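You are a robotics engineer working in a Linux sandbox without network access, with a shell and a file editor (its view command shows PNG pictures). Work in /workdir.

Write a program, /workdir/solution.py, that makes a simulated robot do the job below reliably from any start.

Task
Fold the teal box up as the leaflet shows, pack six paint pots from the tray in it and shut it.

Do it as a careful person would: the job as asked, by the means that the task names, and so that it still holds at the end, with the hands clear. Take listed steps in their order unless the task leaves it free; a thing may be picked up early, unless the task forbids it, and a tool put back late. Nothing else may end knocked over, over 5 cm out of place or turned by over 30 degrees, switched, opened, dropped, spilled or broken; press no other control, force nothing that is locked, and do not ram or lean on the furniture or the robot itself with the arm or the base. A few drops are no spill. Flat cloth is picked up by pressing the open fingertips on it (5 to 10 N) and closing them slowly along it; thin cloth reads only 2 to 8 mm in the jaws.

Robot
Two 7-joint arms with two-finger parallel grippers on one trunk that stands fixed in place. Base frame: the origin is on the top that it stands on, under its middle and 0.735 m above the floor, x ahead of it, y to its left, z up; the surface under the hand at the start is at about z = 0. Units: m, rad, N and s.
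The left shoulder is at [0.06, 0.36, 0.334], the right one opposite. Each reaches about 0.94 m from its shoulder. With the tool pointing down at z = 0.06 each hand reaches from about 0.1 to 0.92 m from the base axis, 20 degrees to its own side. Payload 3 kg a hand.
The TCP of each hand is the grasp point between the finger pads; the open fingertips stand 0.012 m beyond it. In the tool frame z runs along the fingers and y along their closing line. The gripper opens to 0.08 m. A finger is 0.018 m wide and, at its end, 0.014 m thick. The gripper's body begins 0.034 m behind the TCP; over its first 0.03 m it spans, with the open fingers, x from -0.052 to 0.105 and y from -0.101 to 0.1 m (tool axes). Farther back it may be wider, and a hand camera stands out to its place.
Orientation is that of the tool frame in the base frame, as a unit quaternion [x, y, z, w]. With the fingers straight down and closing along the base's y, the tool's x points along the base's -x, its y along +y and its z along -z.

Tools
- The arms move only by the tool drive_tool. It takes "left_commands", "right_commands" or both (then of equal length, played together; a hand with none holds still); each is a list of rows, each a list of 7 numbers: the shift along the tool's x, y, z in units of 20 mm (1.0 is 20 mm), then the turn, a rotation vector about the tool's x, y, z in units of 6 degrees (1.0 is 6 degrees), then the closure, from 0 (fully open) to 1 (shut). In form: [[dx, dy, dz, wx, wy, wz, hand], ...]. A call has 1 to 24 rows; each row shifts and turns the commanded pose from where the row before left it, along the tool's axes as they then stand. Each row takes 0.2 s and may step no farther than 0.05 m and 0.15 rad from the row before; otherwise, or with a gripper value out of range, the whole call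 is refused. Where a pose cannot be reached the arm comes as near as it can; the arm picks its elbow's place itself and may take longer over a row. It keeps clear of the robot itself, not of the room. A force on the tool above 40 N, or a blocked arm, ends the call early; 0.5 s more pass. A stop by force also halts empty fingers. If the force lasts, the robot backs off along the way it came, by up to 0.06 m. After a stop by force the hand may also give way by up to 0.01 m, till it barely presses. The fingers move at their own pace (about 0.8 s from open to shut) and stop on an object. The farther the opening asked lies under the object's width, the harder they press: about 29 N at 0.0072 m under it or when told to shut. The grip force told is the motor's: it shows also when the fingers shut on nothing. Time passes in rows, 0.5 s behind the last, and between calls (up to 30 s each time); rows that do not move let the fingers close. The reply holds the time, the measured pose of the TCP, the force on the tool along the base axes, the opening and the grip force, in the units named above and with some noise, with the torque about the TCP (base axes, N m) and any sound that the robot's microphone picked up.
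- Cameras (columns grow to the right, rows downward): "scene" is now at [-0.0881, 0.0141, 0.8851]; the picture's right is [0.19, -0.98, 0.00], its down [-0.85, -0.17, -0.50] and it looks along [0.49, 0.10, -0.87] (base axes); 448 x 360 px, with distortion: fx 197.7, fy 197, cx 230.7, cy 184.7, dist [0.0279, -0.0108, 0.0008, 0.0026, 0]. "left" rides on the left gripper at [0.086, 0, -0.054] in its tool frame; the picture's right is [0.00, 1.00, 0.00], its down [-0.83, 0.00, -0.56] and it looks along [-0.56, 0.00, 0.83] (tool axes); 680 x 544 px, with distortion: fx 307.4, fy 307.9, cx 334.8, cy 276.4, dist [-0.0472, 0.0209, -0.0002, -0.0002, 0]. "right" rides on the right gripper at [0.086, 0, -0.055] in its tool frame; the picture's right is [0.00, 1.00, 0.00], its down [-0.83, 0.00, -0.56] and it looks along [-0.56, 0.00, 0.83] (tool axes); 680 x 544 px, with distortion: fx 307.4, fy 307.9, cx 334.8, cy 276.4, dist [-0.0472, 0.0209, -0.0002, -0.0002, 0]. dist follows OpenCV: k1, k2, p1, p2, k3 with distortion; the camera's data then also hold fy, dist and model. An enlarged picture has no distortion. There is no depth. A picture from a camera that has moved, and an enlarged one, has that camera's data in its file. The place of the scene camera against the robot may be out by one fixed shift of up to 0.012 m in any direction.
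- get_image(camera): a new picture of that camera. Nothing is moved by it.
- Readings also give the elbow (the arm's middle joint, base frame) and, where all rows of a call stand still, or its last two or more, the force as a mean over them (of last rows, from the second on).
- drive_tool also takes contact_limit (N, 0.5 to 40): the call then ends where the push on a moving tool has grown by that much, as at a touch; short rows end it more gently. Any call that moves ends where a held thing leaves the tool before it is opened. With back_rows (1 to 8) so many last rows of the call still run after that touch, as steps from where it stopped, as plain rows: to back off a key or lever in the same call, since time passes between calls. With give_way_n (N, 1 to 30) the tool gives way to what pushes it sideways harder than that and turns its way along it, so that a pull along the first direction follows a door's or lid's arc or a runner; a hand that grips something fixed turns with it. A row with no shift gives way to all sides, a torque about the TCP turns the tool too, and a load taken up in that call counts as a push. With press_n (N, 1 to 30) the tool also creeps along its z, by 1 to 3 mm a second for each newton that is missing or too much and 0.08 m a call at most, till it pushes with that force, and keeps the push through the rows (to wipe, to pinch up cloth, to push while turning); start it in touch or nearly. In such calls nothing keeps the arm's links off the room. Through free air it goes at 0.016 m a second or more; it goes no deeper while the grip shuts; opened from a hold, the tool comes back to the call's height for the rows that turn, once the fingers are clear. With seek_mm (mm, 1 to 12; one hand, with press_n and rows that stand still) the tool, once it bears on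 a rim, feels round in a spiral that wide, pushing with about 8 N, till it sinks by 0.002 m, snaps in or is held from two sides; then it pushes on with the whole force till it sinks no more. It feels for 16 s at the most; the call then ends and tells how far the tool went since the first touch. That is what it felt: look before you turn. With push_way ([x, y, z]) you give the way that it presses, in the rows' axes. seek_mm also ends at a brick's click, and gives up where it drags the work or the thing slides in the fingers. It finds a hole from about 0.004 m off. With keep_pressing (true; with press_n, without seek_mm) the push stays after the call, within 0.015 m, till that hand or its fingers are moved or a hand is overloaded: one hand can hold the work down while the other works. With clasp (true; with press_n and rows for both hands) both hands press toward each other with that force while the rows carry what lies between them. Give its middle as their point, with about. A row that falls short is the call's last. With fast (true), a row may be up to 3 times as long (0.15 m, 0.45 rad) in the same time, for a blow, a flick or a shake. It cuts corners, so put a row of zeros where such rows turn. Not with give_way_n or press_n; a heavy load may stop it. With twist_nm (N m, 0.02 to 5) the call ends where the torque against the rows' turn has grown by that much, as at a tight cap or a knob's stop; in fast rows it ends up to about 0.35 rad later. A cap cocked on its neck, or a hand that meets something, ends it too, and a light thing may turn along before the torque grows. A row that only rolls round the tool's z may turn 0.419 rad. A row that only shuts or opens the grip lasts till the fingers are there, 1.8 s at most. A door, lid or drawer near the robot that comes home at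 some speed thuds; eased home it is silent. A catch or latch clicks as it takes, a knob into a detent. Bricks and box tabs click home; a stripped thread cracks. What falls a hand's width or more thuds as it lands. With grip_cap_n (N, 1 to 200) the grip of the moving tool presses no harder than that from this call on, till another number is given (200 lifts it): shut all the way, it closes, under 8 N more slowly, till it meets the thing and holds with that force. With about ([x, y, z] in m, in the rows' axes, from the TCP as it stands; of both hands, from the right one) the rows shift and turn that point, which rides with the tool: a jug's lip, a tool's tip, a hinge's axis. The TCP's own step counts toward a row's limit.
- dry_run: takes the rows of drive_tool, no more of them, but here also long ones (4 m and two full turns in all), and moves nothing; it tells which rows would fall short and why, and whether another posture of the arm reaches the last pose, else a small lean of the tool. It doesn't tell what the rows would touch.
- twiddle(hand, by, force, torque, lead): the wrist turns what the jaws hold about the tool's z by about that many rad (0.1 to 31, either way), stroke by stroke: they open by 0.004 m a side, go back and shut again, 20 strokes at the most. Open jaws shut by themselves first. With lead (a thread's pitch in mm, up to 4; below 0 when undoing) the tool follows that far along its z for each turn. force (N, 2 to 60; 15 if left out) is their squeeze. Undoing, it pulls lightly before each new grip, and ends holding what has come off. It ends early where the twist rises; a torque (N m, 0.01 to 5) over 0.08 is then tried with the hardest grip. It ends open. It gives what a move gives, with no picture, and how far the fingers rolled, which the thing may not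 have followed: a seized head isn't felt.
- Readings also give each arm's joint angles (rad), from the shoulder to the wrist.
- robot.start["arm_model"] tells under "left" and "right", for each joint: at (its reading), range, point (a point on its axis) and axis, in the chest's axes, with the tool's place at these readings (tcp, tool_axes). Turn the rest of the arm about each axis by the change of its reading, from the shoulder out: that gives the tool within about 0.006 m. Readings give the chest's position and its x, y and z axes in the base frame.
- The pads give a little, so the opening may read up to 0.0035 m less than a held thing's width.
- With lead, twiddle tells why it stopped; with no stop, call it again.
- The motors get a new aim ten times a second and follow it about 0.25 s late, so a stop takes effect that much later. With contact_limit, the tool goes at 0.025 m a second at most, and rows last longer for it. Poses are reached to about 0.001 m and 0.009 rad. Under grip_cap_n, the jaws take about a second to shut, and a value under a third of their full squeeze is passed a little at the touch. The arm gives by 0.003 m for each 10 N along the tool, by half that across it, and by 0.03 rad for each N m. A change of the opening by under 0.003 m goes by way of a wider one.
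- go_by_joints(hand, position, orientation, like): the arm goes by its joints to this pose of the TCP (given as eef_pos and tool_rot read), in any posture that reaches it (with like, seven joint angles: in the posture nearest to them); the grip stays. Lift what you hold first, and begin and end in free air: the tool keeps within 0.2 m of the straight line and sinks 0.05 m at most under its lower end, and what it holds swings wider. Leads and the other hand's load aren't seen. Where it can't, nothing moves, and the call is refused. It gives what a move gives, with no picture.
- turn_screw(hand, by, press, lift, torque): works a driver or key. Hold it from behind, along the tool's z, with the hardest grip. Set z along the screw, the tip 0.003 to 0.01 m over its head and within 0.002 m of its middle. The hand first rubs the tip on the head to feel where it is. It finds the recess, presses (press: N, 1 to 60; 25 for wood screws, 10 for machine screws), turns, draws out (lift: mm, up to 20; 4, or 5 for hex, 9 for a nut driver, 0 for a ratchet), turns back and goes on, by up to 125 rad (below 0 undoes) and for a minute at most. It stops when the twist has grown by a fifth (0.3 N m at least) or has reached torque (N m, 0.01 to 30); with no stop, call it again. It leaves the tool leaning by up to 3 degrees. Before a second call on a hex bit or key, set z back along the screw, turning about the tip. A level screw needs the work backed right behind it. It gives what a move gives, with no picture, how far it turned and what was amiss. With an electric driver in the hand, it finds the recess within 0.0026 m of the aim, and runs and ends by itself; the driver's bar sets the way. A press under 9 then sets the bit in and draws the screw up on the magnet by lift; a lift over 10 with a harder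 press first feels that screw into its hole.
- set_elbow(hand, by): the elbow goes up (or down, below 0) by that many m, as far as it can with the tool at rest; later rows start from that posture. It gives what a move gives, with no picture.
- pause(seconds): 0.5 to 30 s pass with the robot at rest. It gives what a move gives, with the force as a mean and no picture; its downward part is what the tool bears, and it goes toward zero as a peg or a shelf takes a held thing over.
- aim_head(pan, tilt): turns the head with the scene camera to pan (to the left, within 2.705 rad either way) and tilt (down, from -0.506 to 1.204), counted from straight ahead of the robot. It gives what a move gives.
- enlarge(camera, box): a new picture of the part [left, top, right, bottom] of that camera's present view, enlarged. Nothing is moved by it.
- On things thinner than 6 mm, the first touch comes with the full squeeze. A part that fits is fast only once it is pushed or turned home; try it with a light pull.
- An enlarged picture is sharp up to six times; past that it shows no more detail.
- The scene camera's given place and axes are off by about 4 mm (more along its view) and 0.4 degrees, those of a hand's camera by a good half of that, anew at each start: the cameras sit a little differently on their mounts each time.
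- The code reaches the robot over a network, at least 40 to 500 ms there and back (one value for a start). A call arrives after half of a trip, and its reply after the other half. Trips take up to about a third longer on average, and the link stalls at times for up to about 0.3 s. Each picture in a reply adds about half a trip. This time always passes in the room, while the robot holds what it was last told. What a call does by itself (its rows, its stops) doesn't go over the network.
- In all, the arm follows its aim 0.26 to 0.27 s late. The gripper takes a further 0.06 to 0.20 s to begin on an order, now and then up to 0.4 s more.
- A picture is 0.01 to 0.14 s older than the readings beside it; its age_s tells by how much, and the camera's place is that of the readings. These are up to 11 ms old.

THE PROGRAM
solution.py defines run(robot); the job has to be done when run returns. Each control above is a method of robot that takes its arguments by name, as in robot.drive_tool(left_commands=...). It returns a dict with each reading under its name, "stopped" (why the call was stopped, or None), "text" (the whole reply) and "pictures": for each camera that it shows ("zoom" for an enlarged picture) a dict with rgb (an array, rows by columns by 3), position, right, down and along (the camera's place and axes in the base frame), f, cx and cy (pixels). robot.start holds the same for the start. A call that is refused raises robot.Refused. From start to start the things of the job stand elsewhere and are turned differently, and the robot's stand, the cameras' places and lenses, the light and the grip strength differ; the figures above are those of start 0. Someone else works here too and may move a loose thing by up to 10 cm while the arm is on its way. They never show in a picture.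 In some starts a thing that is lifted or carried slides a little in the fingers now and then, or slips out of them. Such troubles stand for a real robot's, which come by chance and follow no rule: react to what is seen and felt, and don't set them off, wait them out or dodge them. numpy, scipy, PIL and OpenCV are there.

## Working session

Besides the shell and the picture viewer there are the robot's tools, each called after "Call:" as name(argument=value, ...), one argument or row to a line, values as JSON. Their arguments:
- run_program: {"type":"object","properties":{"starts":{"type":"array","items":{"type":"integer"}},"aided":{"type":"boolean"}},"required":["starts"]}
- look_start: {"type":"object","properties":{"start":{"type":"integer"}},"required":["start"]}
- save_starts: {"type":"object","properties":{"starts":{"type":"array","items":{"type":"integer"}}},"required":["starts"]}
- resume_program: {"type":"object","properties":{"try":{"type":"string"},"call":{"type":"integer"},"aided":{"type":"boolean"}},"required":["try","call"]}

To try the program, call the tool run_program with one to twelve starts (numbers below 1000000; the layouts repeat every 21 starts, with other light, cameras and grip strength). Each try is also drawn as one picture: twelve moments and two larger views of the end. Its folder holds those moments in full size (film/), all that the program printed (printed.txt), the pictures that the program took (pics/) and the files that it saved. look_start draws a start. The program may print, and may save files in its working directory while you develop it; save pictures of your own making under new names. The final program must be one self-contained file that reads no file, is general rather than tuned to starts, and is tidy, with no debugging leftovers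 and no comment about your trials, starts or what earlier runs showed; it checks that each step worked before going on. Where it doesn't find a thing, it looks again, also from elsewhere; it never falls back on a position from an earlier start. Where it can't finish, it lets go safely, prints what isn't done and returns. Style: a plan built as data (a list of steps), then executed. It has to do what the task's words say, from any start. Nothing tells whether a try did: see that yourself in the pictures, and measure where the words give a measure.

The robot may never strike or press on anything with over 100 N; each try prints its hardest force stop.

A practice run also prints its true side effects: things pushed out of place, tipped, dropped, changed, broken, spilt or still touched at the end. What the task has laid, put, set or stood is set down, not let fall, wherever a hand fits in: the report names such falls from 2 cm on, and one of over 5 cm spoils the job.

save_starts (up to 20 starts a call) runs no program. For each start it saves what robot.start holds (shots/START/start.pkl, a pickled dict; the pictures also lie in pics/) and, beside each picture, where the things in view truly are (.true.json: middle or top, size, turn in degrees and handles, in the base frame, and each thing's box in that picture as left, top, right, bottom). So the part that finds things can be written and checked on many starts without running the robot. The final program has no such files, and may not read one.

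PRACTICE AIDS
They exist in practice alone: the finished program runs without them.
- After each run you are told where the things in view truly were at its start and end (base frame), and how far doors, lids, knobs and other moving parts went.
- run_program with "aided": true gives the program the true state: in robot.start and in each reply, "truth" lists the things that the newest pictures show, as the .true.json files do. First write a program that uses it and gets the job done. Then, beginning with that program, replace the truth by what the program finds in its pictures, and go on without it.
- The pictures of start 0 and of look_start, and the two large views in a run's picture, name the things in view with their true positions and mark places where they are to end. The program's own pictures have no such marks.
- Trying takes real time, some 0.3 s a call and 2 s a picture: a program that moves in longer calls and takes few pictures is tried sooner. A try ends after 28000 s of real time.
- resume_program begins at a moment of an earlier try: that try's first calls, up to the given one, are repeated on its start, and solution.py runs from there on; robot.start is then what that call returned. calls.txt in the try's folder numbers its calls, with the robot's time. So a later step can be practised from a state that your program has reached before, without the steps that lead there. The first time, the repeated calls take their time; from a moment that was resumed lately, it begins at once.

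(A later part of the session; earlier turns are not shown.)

```bash
cd /workdir && cat src/10_util.py src/20_arm.py src/30_box.py
```

```text
"""Fold the teal mailer box, pack the six paint pots in it and shut it.

One hand holds the card down while the other folds it. The job is the list PLAN at the end of this file.
Each step offers many ways of doing it, a planner picks one that both arms can reach, and the result is
checked before the next step begins. Lengths in the box's or the tool's own frame are mm, all others m.
"""
import itertools
from collections import namedtuple

import cv2
import numpy as np
from scipy import ndimage, optimize, sparse, spatial
from scipy.sparse import csgraph
from scipy.spatial.transform import Rotation

MM = 0.001
X, Y, UP = np.eye(3)
HANDS = ("left", "right")
OTHER = {"left": "right", "right": "left"}


class Failed(Exception):
    """A step did not have the result it should have."""


def unit(v):
    v = np.asarray(v, float)
    return v / np.linalg.norm(v, axis=-1, keepdims=True)


def length(v):
    return np.sqrt(np.einsum("...i,...i", v, v))


def turn(axis, degrees):
    """Rotation matrix about a unit axis; a stack of them for an array of angles."""
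    K = np.array([[0, -axis[2], axis[1]], [axis[2], 0, -axis[0]], [-axis[1], axis[0], 0]])
    angle = np.radians(np.asarray(degrees, float))[..., None, None]
    return np.eye(3) + np.sin(angle) * K + (1 - np.cos(angle)) * (K @ K)


def heading(degrees):
    return turn(UP, degrees) @ X


def bearing(v):
    return np.degrees(np.arctan2(v[1], v[0]))


def wrap(degrees):
    return (degrees + 180) % 360 - 180


def pointing_down(closing, lean=(0, 0, 0)):
    """Tool axes with the closing line on the given bearing and the wrist leaning by a vector of degrees."""
    y = heading(closing)
    tilt = Rotation.from_rotvec(np.cross(UP, lean), degrees=True).as_matrix()
    return tilt @ np.column_stack([np.cross(y, -UP), y, -UP])


def block_distance(points, low, high):
    """Signed distance from points to an axis-parallel block."""
    out = np.maximum(low - points, points - high)
    return length(np.maximum(out, 0)) + np.minimum(np.maximum(np.maximum(out[..., 0], out[..., 1]), out[..., 2]), 0)


# ---------------------------------------------------------------- shape and kinematics of the arms

TIP, FINGER_WIDTH, FINGER_THICKNESS, WIDE_OPEN = 12.3, 18, 14, 80
HAND_BLOCKS = np.array([                    # opposite corners in the tool frame
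    [(-19, -101, -50), (19, 101, -34)], [(-28, -102, -100), (28, 102, -50)], [(-52, -18, -80), (-26, 18, -43)],
    [(73, -22, -84), (111, 22, -46)], [(0, -15, -110), (100, 15, -76)], [(-42, -42, -300), (42, 42, -100)]], float)
HAND_BALLS = np.array(                      # centre and radius in the tool frame
    [[0, y, -67, 33] for y in (-74, -37, 0, 37, 74)]
    + [[-33, 0, -62, 25], [92, 0, -65, 27], [58, 0, -90, 20], [0, -60, -128, 30], [0, 70, -105, 20],
       [0, 0, -125, 46], [0, 0, -165, 47], [0, 0, -207, 49], [0, 0, -250, 49]]) * MM


def finger_blocks(gap):
    pad = gap / 2
    one = np.array([[(-9, pad, -5), (9, pad + 14, TIP)], [(-10, pad, -15), (10, pad + 19, -5)],
                    [(-10, pad, -34), (10, pad + 25, -15)]])
    return np.sort(np.concatenate([one, one * (1, -1, 1)]), axis=1)


def corners(blocks):
    return np.array([c for low, high in blocks for c in itertools.product(*zip(low, high))])


def fingertip(R, way, gap=0, side=None):
    """The point of the fingertips (or of one side's) that lies farthest along a direction, from the TCP."""
    points = np.array([(sx * x, sy * (gap / 2 + y), z) for x, z in ((6.5, TIP), (9, TIP - 2.5)) for sx in (-1, 1)
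                       for y in (0, FINGER_THICKNESS) for sy in ((side,) if side else (-1, 1))]) @ R.T
    reach = points @ way
    return points[reach > reach.max() - 0.1].mean(0)


def angle_about(axis, u, v):
    return np.arctan2(np.cross(u, v) @ axis, np.sum(u * v, -1) - (u @ axis) * (v @ axis))


def angles_about(outer, inner, u, v, sign):
    """Angles about two axes at right angles that take u to v."""
    along_outer, along_inner = v @ outer, u @ inner
    rest = np.sum(v * v, -1) - along_outer ** 2 - along_inner ** 2
    across = sign * np.sqrt(np.where(rest < 0, np.nan, rest))
    between = sum(a[..., None] * b for a, b in
                  ((along_outer, outer), (along_inner, inner), (across, np.cross(outer, inner))))
    return angle_about(outer, between, v), angle_about(inner, u, between)


def apply(R, v):
    return (R @ v[..., None])[..., 0]


def inverse(R):
    return np.swapaxes(R, -1, -2)


class Arm:
    """Kinematics of one arm for whole batches of joint angles, and its shape as a set of balls."""

    def __init__(self, model, chest):
        self.at = np.array(model["at"])
        self.low, self.high = np.array(model["range"]).T
        self.points = np.array(model["point"]) + chest
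        self.axes = unit(model["axis"])
        self.tcp = np.array(model["tcp"]) + chest
        self.tool = np.array(model["tool_axes"]).T
        shoulder, _, upper, elbow, wrist = self.points[:5]
        up = unit(upper - shoulder)
        fore = self.axes[4] * np.sign(self.axes[4] @ (wrist - elbow))
        knuckle = self.tcp - 0.207 * self.tool[:, 2]
        balls = [(0, shoulder + s * self.axes[1], 0.066) for s in (-0.065, 0, 0.065)]
        balls += [(0, shoulder + s * self.axes[1] - 0.07 * UP, 0.064) for s in (-0.04, 0.04)]
        balls += [(1, shoulder + s * self.axes[1] + 0.07 * up, 0.064) for s in (-0.04, 0.04)]
        balls += [(2, shoulder + s * up, 0.062) for s in (0.13, 0.19, 0.25)]
        balls += [(3, elbow + s * self.axes[3], 0.062) for s in (-0.055, 0, 0.055)]
        balls += [(4, wrist - s * fore, 0.06) for s in (0.32, 0.27, 0.22)]
        balls += [(4, wrist - s * fore + o * self.axes[5], r) for s, o, r in
                  ((0.17, 0.04, 0.045), (0.125, 0.075, 0.035), (0.075, 0.085, 0.037), (0, 0.075, 0.055), (0, 0, 0.055))]
        balls += [(5, (wrist + knuckle) / 2, 0.05)]
        balls += [(6, self.tcp + self.tool @ b[:3], b[3]) for b in HAND_BALLS]
        self.link, self.centre, self.radius = (np.array(column) for column in zip(*balls))

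    def joint(self, i, radians):
        return turn(self.axes[i], np.degrees(radians))

    def links(self, q):
        """Rotation and shift of each link against the reference posture."""
        R, t = np.broadcast_to(np.eye(3), (len(q), 3, 3)), np.zeros((len(q), 3))
        links = []
        for i, point in enumerate(self.points):
            fixed = R @ point + t
            R = R @ self.joint(i, q[:, i] - self.at[i])
            t = fixed - R @ point
            links.append((R, t))
        return links

    def tool_pose(self, q):
        R, t = self.links(q)[6]
        return R @ self.tcp + t, R @ self.tool

    def balls(self, q):
        return np.concatenate([inverse(R @ self.centre[self.link == i].T) + t[:, None]
                               for i, (R, t) in enumerate(self.links(q))], axis=1)

    def slack(self, q):
        return np.minimum(q - self.low, self.high - q).min(-1)

    def postures(self, p, R, rolls=40):
        """Joint angles that reach each tool pose, over the last joint's whole range, and their poses' numbers."""
        shoulder, elbow, wrist, knuckle = self.points[[0, 3, 4, 6]]
        pose, q7, flip, side = (g.ravel() for g in np.meshgrid(
            np.arange(len(p)), np.linspace(self.low[6] + 0.1, self.high[6] - 0.1, rolls) - self.at[6],
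            (-1, 1), (-1, 1), indexing="ij"))
        R7 = (R @ self.tool.T)[pose]
        R6 = R7 @ self.joint(6, -q7)
        reach = p[pose] + R7 @ (knuckle - self.tcp) + R6 @ (wrist - knuckle) - shoulder
        a, b = wrist - elbow, shoulder - elbow
        cosine = (a @ a + b @ b - np.sum(reach * reach, 1)) / (2 * length(a) * length(b))
        q4 = angle_about(self.axes[3], a, b) - np.arccos(np.where(abs(cosine) > 1, np.nan, cosine))
        R4 = self.joint(3, q4)
        q5, q6 = angles_about(*self.axes[4:6], apply(inverse(R6), -reach), inverse(R4) @ b - a, flip)
        R3 = R6 @ inverse(R4 @ self.joint(4, q5) @ self.joint(5, q6))
        q1, q2 = angles_about(*self.axes[:2], np.broadcast_to(self.axes[2], reach.shape), R3 @ self.axes[2], side)
        q3 = angle_about(self.axes[2], self.axes[1], inverse(self.joint(0, q1) @ self.joint(1, q2)) @ R3 @ self.axes[1])
        middle = (self.low + self.high) / 2
        q = (np.column_stack([q1, q2, q3, q4, q5, q6, q7]) + self.at - middle + np.pi) % (2 * np.pi) - np.pi + middle
        good = self.slack(q) > 0
        return q[good], pose[good]

    def follow(self, q, p, R):
        """Where the joints end when the tool goes straight to a pose with the least joint motion; nan if it cannot."""
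        q, busy = q.copy(), np.flatnonzero(np.isfinite(q[:, 0]))
        for _ in range(16):
            links = self.links(q[busy])
            tcp, tool = links[6][0] @ self.tcp + links[6][1], links[6][0] @ self.tool
            miss = np.hstack([p[busy] - tcp, np.cross(tool, R[busy], axis=1).sum(2) / 2])
            size = np.maximum(length(miss[:, :3]) / 0.05, length(miss[:, 3:]) / 0.25)
            axes = np.stack([turned @ axis for (turned, _), axis in zip(links, self.axes)], 1)
            levers = np.stack([tcp - turned @ point - t for (turned, t), point in zip(links, self.points)], 1)
            JT = np.concatenate([np.cross(axes, levers), axes], axis=2)
            wanted = (miss / np.maximum(size, 1)[:, None])[..., None]
            q[busy] += (JT @ np.linalg.solve(inverse(JT) @ JT + 1e-4 * np.eye(6), wanted))[..., 0]
            busy = busy[size > 0.1]
            if not len(busy):
                break
        q[busy] = np.nan
        return q


# ---------------------------------------------------------------- the box and the things around it
# Box frame: origin under the middle of the base, x to the right side, y toward the lid.

CARD = 3.2
POT_RADIUS, POT_HEIGHT, TRAY_FLOOR = 19, 27, 4
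TRAY_SIZE = np.array([0.22, 0.15, 0.012])
LEAFLET_SIZE, LEAFLET_SLANT = np.array([0.42, 0.193, 0.265]), 0.14

Panel = namedtuple("Panel", "parent hinge out reach outline")


def cut_blank():
    """The panels as they lie flat: the middle of each hinge, the way out to the free edge and the outline."""
    panels = {}

    def add(name, parent, hinge, out, outline):
        outline = np.array([(*corner, CARD / 2) for corner in outline])
        hinge, out = np.array([*hinge, CARD / 2]), np.array([*out, 0.0])
        panels[name] = Panel(parent, hinge, out, ((outline - hinge) @ out).max(), outline)

    def across(name, parent, out, half):
        add(name, parent, (0, half[0][1]), (0, out), half + [(-x, y) for x, y in half[::-1]])

    across("base", None, 1, [(84, -76.5), (84, 76.5)])
    across("front wall", "base", -1, [(84, -76.5), (84, -127.5)])
    across("wall top", "front wall", -1, [(84, -127.5), (82, -134)])
    across("inner wall", "wall top", -1, [(80, -134), (77.5, -182)])
    across("back wall", "base", 1, [(83.5, 76.5), (83.5, 127.5)])
    across("lid", "back wall", 1, [(79.5, 127.5), (79.5, 270.5)])
    across("lid flap", "lid", 1, [(73, 270.5), (62, 312.5)])
    wing = [(79.5, 133), (88, 135), (97, 142), (107, 156), (114, 167), (121.5, 182), (121.5, 247), (79.5, 263)]
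    ear = [(87, 73.2), (87, 131), (123, 131), (132.5, 112), (132.5, 73.2)]
    for side, sx in (("left", -1), ("right", 1)):
        add(f"{side} side", "base", (84 * sx, 0), (sx, 0),
            [(sx * x, y) for x, y in ((84, -73.2), (134.5, -73.2), (134.5, 73.2), (84, 73.2))])
        add(f"{side} lid wing", "lid", (79.5 * sx, 214.5), (sx, 0), [(sx * x, y) for x, y in wing])
        for end, sy in (("front", -1), ("back", 1)):
            add(f"{side} {end} ear", f"{side} side", (84 * sx, 73.2 * sy), (0, sy), [(sx * x, sy * y) for x, y in ear])
    return panels


PANELS = cut_blank()


def along_outline(outline, spacing):
    return np.concatenate([np.linspace(a, b, int(np.ceil(length(b - a) / spacing)), endpoint=False)
                           for a, b in zip(outline, np.roll(outline, -1, 0))])


def cover(outline):
    middle = outline.mean(0)
    return np.concatenate([along_outline(middle + (outline - middle) * scale, spacing)
                           for scale, spacing in ((1, 8), (0.6, 15), (0.25, 20))])


PANEL_POINTS = {name: cover(panel.outline) for name, panel in PANELS.items()}

Way = namedtuple("Way", "p R gap speed folds")      # a tool pose to pass, and the states that the box may then be in


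class Box:
    """Where the box lies and how far each crease is folded, in degrees."""

    def __init__(self, x, y, yaw, folds=None):
        self.place = np.array([x, y, yaw], float)
        self.origin, self.axes = np.array([x, y, 0.0]), turn(UP, yaw)
        self.folds = dict(folds or {})

    def moved(self, place):
        return Box(*place, self.folds)

    def folded(self, folds):
        return Box(*self.place, {**self.folds, **folds})

    def world(self, points):
        return self.origin + np.asarray(points) * MM @ self.axes.T

    def local(self, points):
        return (points - self.origin) @ self.axes / MM

    def way(self, p, R, gap=0, speed=0.12, folds=None):
        return Way(self.world(p), self.axes @ R, gap, speed, folds)

    def frames(self):
        frames = {}
        for name, panel in PANELS.items():
            R, t = frames.get(panel.parent, (np.eye(3), np.zeros(3)))
            turned = R @ turn((panel.out[1], -panel.out[0], 0), self.folds.get(name, 0))
            frames[name] = turned, R @ panel.hinge + t - turned @ panel.hinge
        return frames

    def points(self):
        frames = self.frames()
        return self.world(np.concatenate([p @ frames[name][0].T + frames[name][1] for name, p in PANEL_POINTS.items()]))

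    def raised_points(self):
        points = self.points()
        return points[points[:, 2] > 2 * CARD * MM]


def post_distance(points, x, y, radius, top):
    return np.maximum(np.hypot(points[..., 0] - x, points[..., 1] - y) - radius, points[..., 2] - top)


def in_frame(points, place):
    return (points - (place[0], place[1], 0)) @ turn(UP, place[2])


class Room:
    """All that is to be kept clear of besides the box. Places are (x, y, yaw)."""

    def __init__(self, shoulders):
        self.shoulders = shoulders
        self.leaflet = None             # middle of its lower edge, its x along that edge and its y to its back
        self.tray = None
        self.pots = []                  # middles of their lids

    def robot_distance(self, points):
        parts = [post_distance(points, -0.015, 0, 0.03, 2), post_distance(points, 0, 0, 0.052, 0.08),
                 block_distance(points, (-0.09, -0.032, 0.06), (0.075, 0.032, 0.105))]
        for x, y, z in self.shoulders:
            parts += [post_distance(points, x, y, 0.072, z - 0.1),
                      block_distance(points, (x - 0.155, y - 0.095, -1), (x - 0.02, y + 0.095, 0.09))]
        return np.min(parts, axis=0)

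    def leaflet_distance(self, points):
        p = in_frame(points, self.leaflet)
        width, depth, height = LEAFLET_SIZE
        return np.maximum(block_distance(p, (-width / 2, 0, -1), (width / 2, depth, height)),
                          p @ unit((0, -height, LEAFLET_SLANT)))

    def tray_distance(self, points):
        return block_distance(in_frame(points, self.tray), -TRAY_SIZE * (0.5, 0.5, 100), TRAY_SIZE * (0.5, 0.5, 1))

    def bounds_distance(self, points):
        """The arms keep off the far wall, under its shelf and over whatever lies beyond the right arm."""
        return np.min([0.74 - points[..., 0], block_distance(points, (0.46, -2, 0.69), (2, 2, 2)),
                       block_distance(points, (0.14, -2, -1), (2, -0.33, 0.05))], axis=0)

    def distance(self, points):
        return np.min([self.robot_distance(points), self.leaflet_distance(points), self.bounds_distance(points)], axis=0)

    def card_distance(self, points):
        return np.minimum(self.distance(points), self.tray_distance(points))

    def slide(self, box, goal, count=12):
        """Places by which the box gets to a goal on the table, on a short way that keeps off the things around."""
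        points, scale = box.local(box.points())[::3] * MM, np.array([1, 1, 0.003])

        def places(inner):
            return np.vstack([box.place, inner.reshape(-1, 3) / scale, goal])

        def faults(inner):
            all_places = places(inner)
            cloud = points @ inverse(turn(UP, all_places[:, 2])) + (all_places * (1, 1, 0))[:, None]
            crowding = length(np.maximum(0.014 - self.card_distance(cloud), 0))
            return np.append(np.diff(all_places * scale, axis=0), 2 * crowding)

        straight = np.linspace(box.place, goal, count + 1)[1:-1] * scale
        return places(optimize.least_squares(faults, straight.ravel(), x_scale=0.01, max_nfev=25).x)

    def pot_points(self, spare=None):
        rim = heading(np.arange(0, 360, 24)) * (POT_RADIUS - CARD / 2) * MM - CARD / 2 * MM * UP
        return np.concatenate([np.zeros((0, 3))] + [pot + rim for pot in self.pots if pot is not spare])
```

```bash
cd /workdir && cat src/50_rig.py src/60_planner.py
```

```text
# ---------------------------------------------------------------- driving the robot

class Rig:
    """Turns tool poses into the robot's rows, and keeps track of what each hand was last told."""

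    def __init__(self, robot):
        self.robot, self.now, self.heard = robot, robot.start, ""
        self.aim = {hand: self.pose(hand) for hand in HANDS}
        self.gap = {hand: min(self.opening(hand), WIDE_OPEN) for hand in HANDS}

    def pose(self, hand):
        return np.array(self.now[hand + "_eef_pos"]), Rotation.from_quat(self.now[hand + "_tool_rot"]).as_matrix()

    def joints(self, hand):
        return np.array(self.now[hand + "_joint angles"])

    def force(self, hand):
        return np.array(self.now.get(hand + "_mean force", self.now[hand + "_force"]))

    def opening(self, hand):
        return self.now[hand + "_opening"] / MM

    def take(self, reply, may_stop=False):
        self.now = reply
        self.heard += str(reply.get("sound", ""))
        if reply["stopped"]:
            self.aim = {hand: self.pose(hand) for hand in HANDS}
            if not may_stop:
                raise Failed(reply["stopped"])

    def row(self, hand, shift=(0, 0, 0), rotation=(0, 0, 0)):
        closure = np.clip(1 - self.gap[hand] / WIDE_OPEN, 0, 1)
        return [float(v) for v in (*np.divide(shift, 0.02), *np.degrees(rotation) / 6, closure)]

    def send(self, hand, rows, **options):
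        for i in range(0, len(rows), 24):
            self.take(self.robot.drive_tool(**{hand + "_commands": rows[i:i + 24]}, **options),
                      may_stop="contact_limit" in options)
            if self.now["stopped"]:
                return
        if "press_n" in options:
            self.aim[hand] = self.pose(hand)
        self.check_aim(hand)

    def drive(self, hand, ways, rest=0, **options):
        rows = []
        for way in ways:
            p, R = self.aim[hand]
            self.aim[hand], self.gap[hand] = (way.p, way.R), way.gap
            rotation = Rotation.from_matrix(R.T @ way.R).as_rotvec()
            n = int(np.ceil(max(length(way.p - p) / (0.2 * way.speed), length(rotation) / 0.12, 0.5)))
            rows += [self.row(hand, (way.p - p) / n @ R @ Rotation.from_rotvec(rotation * i / n).as_matrix(), rotation / n)
                     for i in range(n)]
        self.send(hand, rows + [self.row(hand)] * rest, **options)

    def shift(self, hand, by, speed=0.12, **options):
        p, R = self.aim[hand]
        self.drive(hand, [Way(p + by, R, self.gap[hand], speed, None)], **options)

    def grip(self, hand, gap, **options):
        self.gap[hand] = gap
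        self.send(hand, [self.row(hand)], **options)

    def downward(self, hand):
        return [float(v) for v in -UP @ self.aim[hand][1]]

    def press(self, hand, newtons):
        self.send(hand, [self.row(hand)] * 3, press_n=newtons, push_way=self.downward(hand), keep_pressing=True)

    def swing(self, hand, arm, q):
        """Go to a posture by the joints; False if the robot will not."""
        (p,), (R,) = arm.tool_pose(q[None])
        try:
            self.take(self.robot.go_by_joints(hand=hand, position=p.tolist(), like=q.tolist(),
                                              orientation=Rotation.from_matrix(R).as_quat().tolist()))
        except self.robot.Refused:
            return False
        self.aim[hand] = p, R
        self.check_aim(hand)
        return True

    def check_aim(self, hand):
        if length(self.pose(hand)[0] - self.aim[hand][0]) > 0.014:
            self.aim[hand] = self.pose(hand)
            raise Failed(f"the {hand} hand fell short of its aim")


# ---------------------------------------------------------------- choosing postures and routes

Path = namedtuple("Path", "legs cost")                  # lists of ways, from free air to free air
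Option = namedtuple("Option", "cost hand path q")       # q: the joints at each way that names its folds


def penalty(room, least, plenty):
    return np.where(room >= least, (np.maximum(plenty - room, 0) / (plenty - least)) ** 2, np.inf)


def blocks_room(p, R, blocks, points):
    """How far the blocks of a tool keep from points on the middle of a card, for each of several tool poses."""
    if not len(points):
        return np.ones(len(p))
    local = ((points - p[:, None]) @ R / MM).astype(np.float32)
    room = np.min([block_distance(local, low, high).min(1) for low, high in blocks.astype(np.float32)], axis=0)
    return (room - CARD / 2) * MM


class Planner:
    def __init__(self, arms, room):
        self.arms, self.room = arms, room
        self.radius = arms["left"].radius
        link = arms["left"].link
        self.inner, self.moving, self.outer = link < 3, link > 1, link > 4

    def between(self, a, b, ra=None, rb=None):
        """Least gap between each set of balls in a and each set in b."""
        ra, rb = self.radius if ra is None else ra, self.radius if rb is None else rb
        gaps = spatial.distance.cdist(a.reshape(-1, 3), b.reshape(-1, 3)).reshape(*a.shape[:2], *b.shape[:2])
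        return ((gaps - rb).min(3) - ra[:, None]).min(1)

    def arm_room(self, hand, q):
        """How far the arm keeps from the room and from itself."""
        balls = self.arms[hand].balls(q)
        room = (self.room.distance(balls[:, self.moving]) - self.radius[self.moving]).min(1)
        own = length(balls[:, self.outer, None] - balls[:, None, self.inner]) - self.radius[self.inner]
        return np.minimum(room, (own.min(2) - self.radius[self.outer]).min(1))

    def strain(self, hand, q):
        arm = self.arms[hand]
        cost = penalty(arm.slack(q), 0.04, 0.3) + penalty(q[:, 3], 0.75, 1.2)
        good = np.isfinite(cost)
        cost[good] += penalty(self.arm_room(hand, q[good]), 0.008, 0.045) + 0.08 * abs(q[good, 4]) + 0.03 * abs(q[good, 2])
        return cost

    def hand_cost(self, box, ways, pots, fingers):
        """What speaks against each of several tool poses, whichever arm takes it. All have the same folds."""
        p, R, gap = (np.array(column) for column in list(zip(*ways))[:3])
        points = np.concatenate([box.folded(folds).raised_points() for folds in ways[0].folds])
        body = p[:, None] + corners(HAND_BLOCKS) * MM @ inverse(R)
        room = np.minimum(body[..., 2] - CARD * MM, self.room.tray_distance(body)).min(1)
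        good = room > 0
        room[good] = np.minimum(room[good], blocks_room(p[good], R[good], HAND_BLOCKS, np.vstack([points, pots])))
        for width in np.unique(gap):
            good = (gap == width) & (room > 0)
            blocks = finger_blocks(width)
            tips = p[good, None] + corners(blocks) * MM @ inverse(R[good])
            room[good] = np.min([room[good], self.room.tray_distance(tips).min(1), self.room.distance(tips).min(1) - 0.003,
                                 blocks_room(p[good], R[good], blocks, np.vstack([points, pots]) if fingers else pots)], axis=0)
        return penalty(room, 0.0005, 0.008)

    def options(self, box, paths, hands=HANDS, fingers=False, keep=5, spare=None):
        """The paths that a hand can follow, each in its best postures, cheapest first."""
        keys = [[way for leg in path.legs for way in leg if way.folds] for path in paths]
        pots = self.room.pot_points(spare)
        base = np.zeros(len(paths))
        for ways in zip(*keys):
            alive = np.flatnonzero(np.isfinite(base))
            if len(alive):
                base[alive] = np.maximum(base[alive], self.hand_cost(box, [ways[i] for i in alive], pots, fingers))
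        base += [path.cost for path in paths]
        alive = np.flatnonzero(np.isfinite(base))
        P, R = (np.array([[way[k] for way in ways] for ways in keys]) for k in (0, 1))
        found = []
        for hand in hands:
            q, index = self.arms[hand].postures(P[alive, 0], R[alive, 0])
            index, cost = alive[index], self.strain(hand, q)
            order = np.lexsort((cost, index))
            rank = np.arange(len(order)) - np.searchsorted(index[order], index[order])
            order = order[(rank < keep) & np.isfinite(cost[order])]
            Q, index, cost = [q[order]], index[order], cost[order]
            for t in range(1, P.shape[1]):
                Q.append(self.arms[hand].follow(np.where(np.isfinite(cost)[:, None], Q[-1], np.nan), P[index, t], R[index, t]))
                cost = np.maximum(cost, self.strain(hand, Q[-1]))
            found += [Option(c + base[i], hand, paths[i], q) for c, i, q in zip(cost, index, np.stack(Q, 1)) if c < np.inf]
        return sorted(found, key=lambda option: option.cost)

    def pairs(self, works, holds):
        """Pairs of a working and a holding option whose arms keep apart, cheapest first."""
        found = []
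        for hand in HANDS:
            mine = [option for option in works if option.hand == hand][:60]
            theirs = [option for option in holds if option.hand != hand][:700]
            if not mine or not theirs:
                continue
            balls = self.arms[OTHER[hand]].balls(np.array([option.q[-1] for option in theirs]))
            for work in mine:
                cost = work.cost + np.array([option.cost for option in theirs])
                crowding, bound = np.zeros(len(theirs)), min([np.inf] + [pair[0] + 0.3 for pair in found])
                for pose in self.arms[hand].balls(work.q)[::-1]:
                    alive = cost + crowding < bound
                    if alive.any():
                        crowding[alive] = np.maximum(crowding[alive], penalty(self.between(pose[None], balls[alive])[0], 0.012, 0.045))
                best = np.argmin(cost + crowding)
                if cost[best] + crowding[best] < bound:
                    found.append((cost[best] + crowding[best], work, theirs[best]))
        return sorted(found, key=lambda pair: pair[0])

    def route(self, hand, start, goal, other, points, gap, rng, direct):
        """Postures that lead from start to goal by straight joint moves, or None. other: the other arm's joints."""
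        arm, other = self.arms[hand], self.arms[OTHER[hand]].balls(other[None])
        blocks = np.concatenate([HAND_BLOCKS, finger_blocks(gap), [[(-20, -20, 0), (20, 20, 30)]]])

        def rooms(q):
            p, R = arm.tool_pose(q)
            lowest = (p[:, None] + corners(blocks) * MM @ inverse(R))[..., 2].min(1)
            return np.column_stack([self.arm_room(hand, q), self.between(arm.balls(q), other)[:, 0],
                                    blocks_room(p, R, blocks, points), lowest - 0.03])

        least = np.minimum(rooms(np.array([start, goal])).min(0) - 0.003, 0.022)
        if least[1] < 0.002:
            return None

        def clear(a, b):
            q = np.linspace(a, b, 3 + int(length(b - a) / 0.07))
            p = arm.tool_pose(q)[0]
            return (length(p - np.linspace(p[0], p[-1], len(p))).max() < 0.17 and p[:, 2].min() > p[[0, -1], 2].min() - 0.035
                    and (rooms(q) > least).all())

        if direct and clear(start, goal):
            return [goal]
        p, R = arm.tool_pose(np.array([start, goal]))
        end = rng.integers(2, size=80)
        lifted = arm.follow(np.array([start, goal])[end], p[end] + rng.uniform((-0.1, -0.15, 0), (0.1, 0.15, 0.2), (80, 3)), R[end])
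        between = start + rng.uniform(0, 1, (400, 1)) * (goal - start) + rng.normal(0, 0.4, (400, 7))
        nodes = np.vstack([lifted, between])
        nodes = nodes[arm.slack(nodes) > 0.08]
        nodes = nodes[(rooms(nodes) > 0.022).all(1) & (arm.tool_pose(nodes)[1][:, 2, 2] < -0.6)]
        nodes = np.vstack([start, goal, nodes[:150]])
        cost = spatial.distance.cdist(nodes, nodes) + 0.5
        cost[0, 1], checked = np.inf, set()
        for _ in range(300):
            before = csgraph.dijkstra(cost, indices=0, return_predecessors=True)[1]
            if before[1] < 0:
                break
            chain = [1]
            while chain[0]:
                chain.insert(0, before[chain[0]])
            for edge in zip(chain, chain[1:]):
                if edge not in checked and not clear(*nodes[list(edge)]):
                    cost[edge] = np.inf
                    break
                checked.add(edge)
            else:
                return list(nodes[chain[1:]])
        return None
```

```bash
cd /workdir && cat src/70_moves.py src/80_job.py
```

```text
# ---------------------------------------------------------------- the ways to make each move

AS_IT_IS = [{}]
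HOVER = 85                      # height of the fingertips between moves
SKIM = 0.7                      # their height over the table when they catch a flat edge


def spring_back(degrees):
    """Where a crease comes to rest after it was folded so far."""
    return max(0.0, 0.6 * (degrees - 15))


def above(p, height=HOVER + TIP):
    return np.array([p[0], p[1], height])


def lean_cost(lean):
    return 0.5 * (length(lean) / 30) ** 2


def hold_paths(box, area, states, spot_cost, rng, count=1500):
    """A fingertip presses somewhere on a rectangle of flat card, clear of the panels in all the given states."""
    paths = []
    for _ in range(count):
        spot = np.append(rng.uniform(*area), CARD)
        lean = heading(rng.uniform(0, 360)) * rng.uniform(0, 32)
        R = pointing_down(rng.uniform(0, 360), lean)
        gap = WIDE_OPEN if abs(R[2, 1]) > 0.1 and rng.random() < 0.5 else 0
        p = spot - fingertip(R, -UP, gap)
        down = [box.way(above(p, p[2] + HOVER), R, gap, folds=AS_IT_IS), box.way(p + 30 * UP, R, gap, folds=AS_IT_IS),
                box.way(p + 10 * UP, R, gap), box.way(p + 3 * UP, R, gap, 0.02)]
        paths.append(Path([down, [box.way(p, R, gap, folds=states)]], spot_cost(spot) + lean_cost(lean)))
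    return paths


def on_arc(panel, angle, radius, along, under):
    """A point at a radius from a flat-lying hinge, so far under the middle plane of the panel folded by angle."""
    R = turn(np.cross(panel.out, UP), angle)
    return panel.hinge + along * np.cross(panel.out, UP) + R @ (radius * panel.out - under * UP)


def facing(panel, skews, side_leans, out_leans):
    """Tool axes whose closing line points about across a hinge, each with its cost."""
    for half, skew, side, out in itertools.product((0, 180), skews, side_leans, out_leans):
        lean = side * np.cross(panel.out, UP) + out * panel.out
        yield pointing_down(bearing(panel.out) + half + skew, lean), lean_cost(lean) + 0.2 * bool(skew)


def pry_paths(box, name, places, to=65, bite=3.5, gap=0, out_leans=(0,), side_leans=(0, -15, 15, -28, 28)):
    """A fingertip bites the free edge of a flat panel and leads it up around its hinge."""
    panel, paths = PANELS[name], []
    for (R, cost), along in itertools.product(facing(panel, (0,), side_leans, out_leans), places):
        edge = fingertip(R, -panel.out - 0.5 * UP, gap, np.sign(R[:, 1] @ panel.out) if gap else None)
        under = CARD / 2 - SKIM - edge[2] + fingertip(R, -UP, gap)[2]
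        low, free = (on_arc(panel, a, panel.reach + r, along, under) - edge for a, r in ((0, 7), (to - 15, 12)))
        down = [box.way(above(low), R, gap, folds=AS_IT_IS), box.way(low + 10 * UP, R, gap),
                box.way(low + 2.5 * UP, R, gap, 0.02)]
        lift = [box.way(on_arc(panel, a, panel.reach - bite, along, under) - edge, R, gap, 0.04 if a else 0.012,
                        [{name: a}] if a == to else None) for a in np.linspace(0, to, 10)]
        leave = [box.way(free, R, gap, 0.05), box.way(above(free), R, gap)]
        paths.append(Path([down, [box.way(low, R, gap, 0.005, AS_IT_IS)], lift[:1], lift[1:], leave], cost))
    return paths


def sweep_paths(box, name, places, to):
    """A fingertip gets behind a half-raised panel, folds it well past upright and lets it come back."""
    panel, start, paths = PANELS[name], box.folds[name], []
    for (R, cost), along in itertools.product(facing(panel, (0, 45, 90, 135), (0, -22, 22), (0, 15)), places):
        edge = fingertip(R, -panel.out - UP)

        def at(angle):
            if angle < 90:
                return on_arc(panel, angle, panel.reach, along, CARD / 2) - 10 * UP - edge
            return on_arc(panel, angle, panel.reach - 10, along, CARD / 2) - edge

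        first, last = at(start) + 14 * panel.out, at(spring_back(to) - 12)
        down = [box.way(above(first), R, folds=AS_IT_IS), box.way(first, R, folds=AS_IT_IS)]
        fold = [box.way(at(a), R, 0, 0.05 if i < 11 else 0.015, [{name: a}] if i in (6, 12) else None)
                for i, a in enumerate(np.linspace(start, to, 13))]
        back = [box.way(at(a), R, 0, 0.06) for a in np.linspace(to, spring_back(to) - 12, 6)[1:]]
        paths.append(Path([down, fold, back, [box.way(above(last + 10 * panel.out), R)]], cost))
    return paths


def ear_paths(box, name, to=150):
    """With the jaws wide open, one pad pushes an upright ear around its hinge, low down so the side stays put."""
    panel, paths = PANELS[name], []
    inward = -np.sign(panel.hinge[0]) * X

    def along(angle):
        return np.cos(np.radians(angle)) * panel.out + np.sin(np.radians(angle)) * inward

    for square, half, lean, toward in itertools.product((40, 60), (0, 180), (0, 10, 20), (30, 75, 120)):
        if not lean and toward != 75:
            continue
        push = along(square + 90)
        R = pointing_down(bearing(push) + half, -lean * along(toward + 90))
        side = -np.sign(R[:, 1] @ push)
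        height = 9.5 - 0.2 * lean - fingertip(R, -UP, WIDE_OPEN)[2]

        def at(angle, spare=0):
            push = along(angle + 90)
            touch = panel.hinge + 42 * along(angle) - (CARD / 2 + spare) * push
            middle = R @ (0, side * (WIDE_OPEN + FINGER_THICKNESS) / 2, TIP)
            return above(touch - middle - push * (push @ (fingertip(R, push, WIDE_OPEN, side) - middle)), height)

        first, last = at(0, 18), at(spring_back(to) - 18)
        down = [box.way(above(first, height + HOVER), R, WIDE_OPEN, folds=AS_IT_IS), box.way(first, R, WIDE_OPEN, 0.08, AS_IT_IS)]
        fold = [box.way(at(a), R, WIDE_OPEN, 0.05, [{name: a}] if i in (5, 10, 14) else None)
                for i, a in enumerate(np.linspace(0, to, 15))]
        back = [box.way(at(a), R, WIDE_OPEN, 0.07) for a in np.linspace(to, spring_back(to) - 18, 7)[1:]]
        paths.append(Path([down, fold, back, [box.way(above(last, height + HOVER), R, WIDE_OPEN)]], lean_cost(lean * X)))
    return paths


ROLL_OVER = [   # pad of the inner finger (y, z), gap between the pads, fold of the front wall and of each crease over it
    (-188, 16, 0, 5, 10), (-177, 38, 0, 20, 12), (-164, 54, 0, 28, 15), (-149, 68, 0, 36, 17), (-140, 76, 0, 42, 18),
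    (-112, 78, 56, 55, 21), (-92, 80, 56, 70, 26), (-66, 76, 56, 85, 32), (-44, 68, 56, 90, 38), (-40, 59, 56, 90, 45)]
ROLL_DOWN = [(-40, 40, 56), (-48, 38, 56), (-40, 38, 39), (-40, 28, 39), (-45, 27, 39), (-50, 27, 29), (-50, 14, 29),
             (-59, 13, 29)]


def rolled(wall, top):
    return {"front wall": wall, "wall top": top, "inner wall": top}


def roll_paths(box):
    """One finger pushes the front up and the inner wall over and down, while the other backs the front wall."""
    paths = []
    for (R, cost), x in itertools.product(facing(PANELS["front wall"], (0,), (0, -12, 12), (0,)), (-45, -20, 0, 20, 45)):
        def at(y, z, gap, **more):
            return box.way(np.array([x, y - gap / 2, z]) - TIP * R[:, 2], R, gap, **more)

        down = [at(-206, z, 0, folds=AS_IT_IS) for z in (HOVER, 6)]
        over = [at(y, z, gap, speed=0.04, folds=None if i % 3 else [rolled(wall, top)])
                for i, (y, z, gap, wall, top) in enumerate(ROLL_OVER)]
        tuck = [at(*step, speed=0.02) for step in ROLL_DOWN]
        y, z, gap = ROLL_DOWN[-1]
        paths.append(Path([down, over, tuck, [at(y, z, gap, folds=[rolled(90, 90)]), at(y, HOVER, gap)]], cost))
    return paths


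def drag_paths(boxes, rng, count=500):
    """Both open fingertips press on flat card and take it through a series of places.

    The table rubs at the corners of the panel pressed on, so the card turns along best under tips near those.
    """
    first, last = boxes[0], boxes[-1]
    flat = [PANELS[name].outline[:, :2] for name, (R, _) in first.frames().items() if R[2, 2] > 0.999 and len(PANELS[name].outline) == 4]
    low, high = np.array([np.sort(outline, axis=0)[1:3] for outline in flat]).swapaxes(0, 1)
    twist, paths = np.radians(abs(last.place[2] - first.place[2])), []
    while len(paths) < count:
        R, p = pointing_down(rng.uniform(0, 360)), np.append(rng.uniform(low.min(0), high.max(0)), CARD)
        tips = p + np.outer((-1, 1), R[:, 1]) * (WIDE_OPEN + FINGER_THICKNESS) / 2
        inside = np.minimum(tips[:, None, :2] - low, high - tips[:, None, :2]).min(2)
        if inside.max(1).min() < 12:
            continue
        on = inside.argmax(1)
        spread = ((tips[:, :2] - low[on]) * (high[on] - tips[:, :2])).sum(1) * twist ** 2
        slip = np.mean(spread / (spread + (length(last.world(tips) - first.world(tips)) / MM) ** 2 + 1))
        lean = rng.choice((0, 0, -20, 20))
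        R = R @ turn(Y, lean)
        p = p - fingertip(R, -UP)
        down = [first.way(above(p), R, WIDE_OPEN, folds=AS_IT_IS), first.way(p + 10 * UP, R, WIDE_OPEN),
                first.way(p + 3 * UP, R, WIDE_OPEN, 0.02, AS_IT_IS)]
        paths.append(Path([down, [box.way(p, R, WIDE_OPEN, 0.014, AS_IT_IS) for box in boxes[1:]]], 5 * slip + lean_cost(lean * X)))
    return paths


# ---------------------------------------------------------------- the job

PARKED = {"left": (0.40, 0.47, 0.31), "right": (0.38, -0.42, 0.31)}
HOLD_FORCE, DRAG_FORCE = 20, 15
BASE_AREA, FLAT_AREA = ((-68, -60), (68, 62)), ((-66, -170), (66, 258))


class Job:
    def __init__(self, robot):
        self.rig = Rig(robot)
        chest = np.array(robot.start["chest position"])
        self.arms = {hand: Arm(robot.start["arm_model"][hand], chest) for hand in HANDS}
        self.room = Room([arm.points[0] for arm in self.arms.values()])
        self.planner = Planner(self.arms, self.room)
        self.rng = np.random.default_rng(0)
        self.box, self.holding = None, None

    # ------------------------------------------------------------ getting the arms about

    def obstacles(self):
        return np.vstack([self.box.raised_points(), self.room.pot_points()])

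    def parked(self, hand):
        q = self.arms[hand].postures(np.array([PARKED[hand]]), pointing_down(90)[None])[0]
        return q[np.argmin(abs(q[:, [0, 2, 4]]).sum(1))]

    def routes(self, legs, direct):
        """Routes for a series of (hand, joints, gap), one arm moving at a time; None if one of them is blocked."""
        q, found = {hand: self.rig.joints(hand) for hand in HANDS}, []
        for hand, goal, gap in legs:
            if length(goal - q[hand]) < 0.02:
                continue
            route = self.planner.route(hand, q[hand], goal, q[OTHER[hand]], self.obstacles(),
                                       max(gap, self.rig.gap[hand]), self.rng, direct)
            if route is None:
                return None
            found += [(hand, via) for via in route]
            q[hand] = goal
        return found

    def travel(self, legs):
        """Bring one arm or both to their postures, with the other out of the way first if need be."""
        asides = [[]] + [[(hand, self.parked(hand), 0)] for hand in HANDS if not self.holding]
        for aside, order, direct in itertools.product(asides, itertools.permutations(legs), (True, False)):
            moves = self.routes(aside + list(order), direct)
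            if moves is not None and all(self.rig.swing(hand, self.arms[hand], q) for hand, q in moves):
                return True
        return False

    def begin(self, *options):
        if not self.travel([(option.hand, option.q[0], option.path.legs[0][0].gap) for option in options]):
            return False
        for option in options:
            gap = option.path.legs[0][0].gap
            if gap != self.rig.gap[option.hand]:
                self.rig.grip(option.hand, gap)
        return True

    def let_go(self):
        if self.holding:
            hand, self.holding = self.holding.hand, None
            self.rig.aim[hand] = self.rig.pose(hand)
            self.rig.shift(hand, HOVER * MM * UP)

    def one_handed(self, paths, **choices):
        self.let_go()
        for option in self.planner.options(self.box, paths, **choices)[:12]:
            if self.begin(option):
                return option.hand, option.path.legs
        raise Failed("out of both arms' reach")

    def two_handed(self, paths, area, states, spot_cost=lambda spot: 0):
        """Have one hand hold the card down within an area and the other stand at the start of one of the paths."""
        works = self.planner.options(self.box, paths)
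        self.let_go()
        holds = self.planner.options(self.box, hold_paths(self.box, area, states, spot_cost, self.rng),
                                     {OTHER[work.hand] for work in works}, fingers=True, keep=2)
        for _, work, hold in self.planner.pairs(works, holds)[:6]:
            if self.begin(hold, work):
                self.rig.drive(hold.hand, hold.path.legs[0], rest=1)
                self.holding = hold
                self.rig.press(hold.hand, HOLD_FORCE)
                return work.hand, work.path.legs
        raise Failed("no room for both hands")

    # ------------------------------------------------------------ steps

    def drag(self, goal):
        for _ in range(8):
            miss = self.box.moved(goal).points() - self.box.points()
            if length(miss).max() < 0.015:
                return
            places = self.room.slide(self.box, goal)
            boxes = [self.box.moved(place) for place in places]
            gone = np.cumsum([length(b.points() - a.points()).max() for a, b in zip(boxes, boxes[1:])])
            boxes = boxes[:1 + np.searchsorted(gone, 1.1 * gone[-1] / np.ceil(gone[-1] / 0.17))]
            hand, (down, along) = self.one_handed(drag_paths(boxes, self.rng), fingers=True, keep=2)
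            self.rig.drive(hand, down, rest=1)
            self.rig.press(hand, DRAG_FORCE)
            self.rig.drive(hand, along, press_n=DRAG_FORCE, push_way=self.rig.downward(hand))
            self.rig.shift(hand, HOVER * MM * UP)
            self.box = boxes[-1]
            self.look()

    def skim(self, hand, ways):
        """Go down to just over the table, and correct the height by what the arm reads."""
        self.rig.drive(hand, ways, rest=1)
        for _ in range(3):
            miss = ways[-1].p[2] - self.rig.pose(hand)[0][2]
            if abs(miss) < 0.3 * MM:
                break
            self.rig.shift(hand, 0.8 * miss * UP, rest=1)

    def pry(self, name, places, area, **more):
        hand, (down, low, bite, lift, leave) = self.two_handed(pry_paths(self.box, name, places, **more), area, [{name: 35}, {name: 65}])
        self.rig.drive(hand, down, rest=1)
        self.skim(hand, low)
        self.rig.drive(hand, bite, rest=2)
        for i in range(0,9,3):
            self.rig.drive(hand, lift[i:i+3], rest=1); self.look()
        self.rig.drive(hand, leave)
        self.box.folds[name] = spring_back(65)
        self.look()

    def sweep(self, name, places, area, to, times):
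        states = [{name: a} for a in np.linspace(self.box.folds[name], to, 6)]
        hand, (down, fold, back, leave) = self.two_handed(sweep_paths(self.box, name, places, to), area, states)
        self.rig.drive(hand, down + fold, rest=2); self.look()
        for _ in range(times - 1):
            self.rig.drive(hand, back + back[::-1] + fold[-2:], rest=2); self.look()
        self.rig.drive(hand, back + leave)
        self.box.folds[name] = spring_back(to)
        self.look()

    def ear(self, name):
        states = [{name: a} for a in range(0, 151, 30)]
        hand, (down, fold, back, leave) = self.two_handed(ear_paths(self.box, name), FLAT_AREA, states)
        self.rig.drive(hand, down)
        for i in range(0,15,5):
            self.rig.drive(hand, fold[i:i+5], rest=1); self.look()
        self.rig.drive(hand, back + leave)
        self.box.folds[name] = spring_back(150)
        self.look()

    def roll(self):
        hand, (down, over, tuck, leave) = self.two_handed(roll_paths(self.box), ((-65, -10), (65, 45)), [rolled(90, 45), rolled(90, 90)])
        self.rig.drive(hand, down)
        for i in range(0,10,2):
            self.rig.drive(hand, over[i:i+2], rest=1); self.look()
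        for way in tuck:
            self.rig.drive(hand, [way], rest=1); self.look()
        self.rig.grip(hand, 6); self.look()
        self.rig.grip(hand, leave[0].gap)
        self.rig.drive(hand, leave)
        self.box.folds.update(rolled(90, 90))
        self.look()
```

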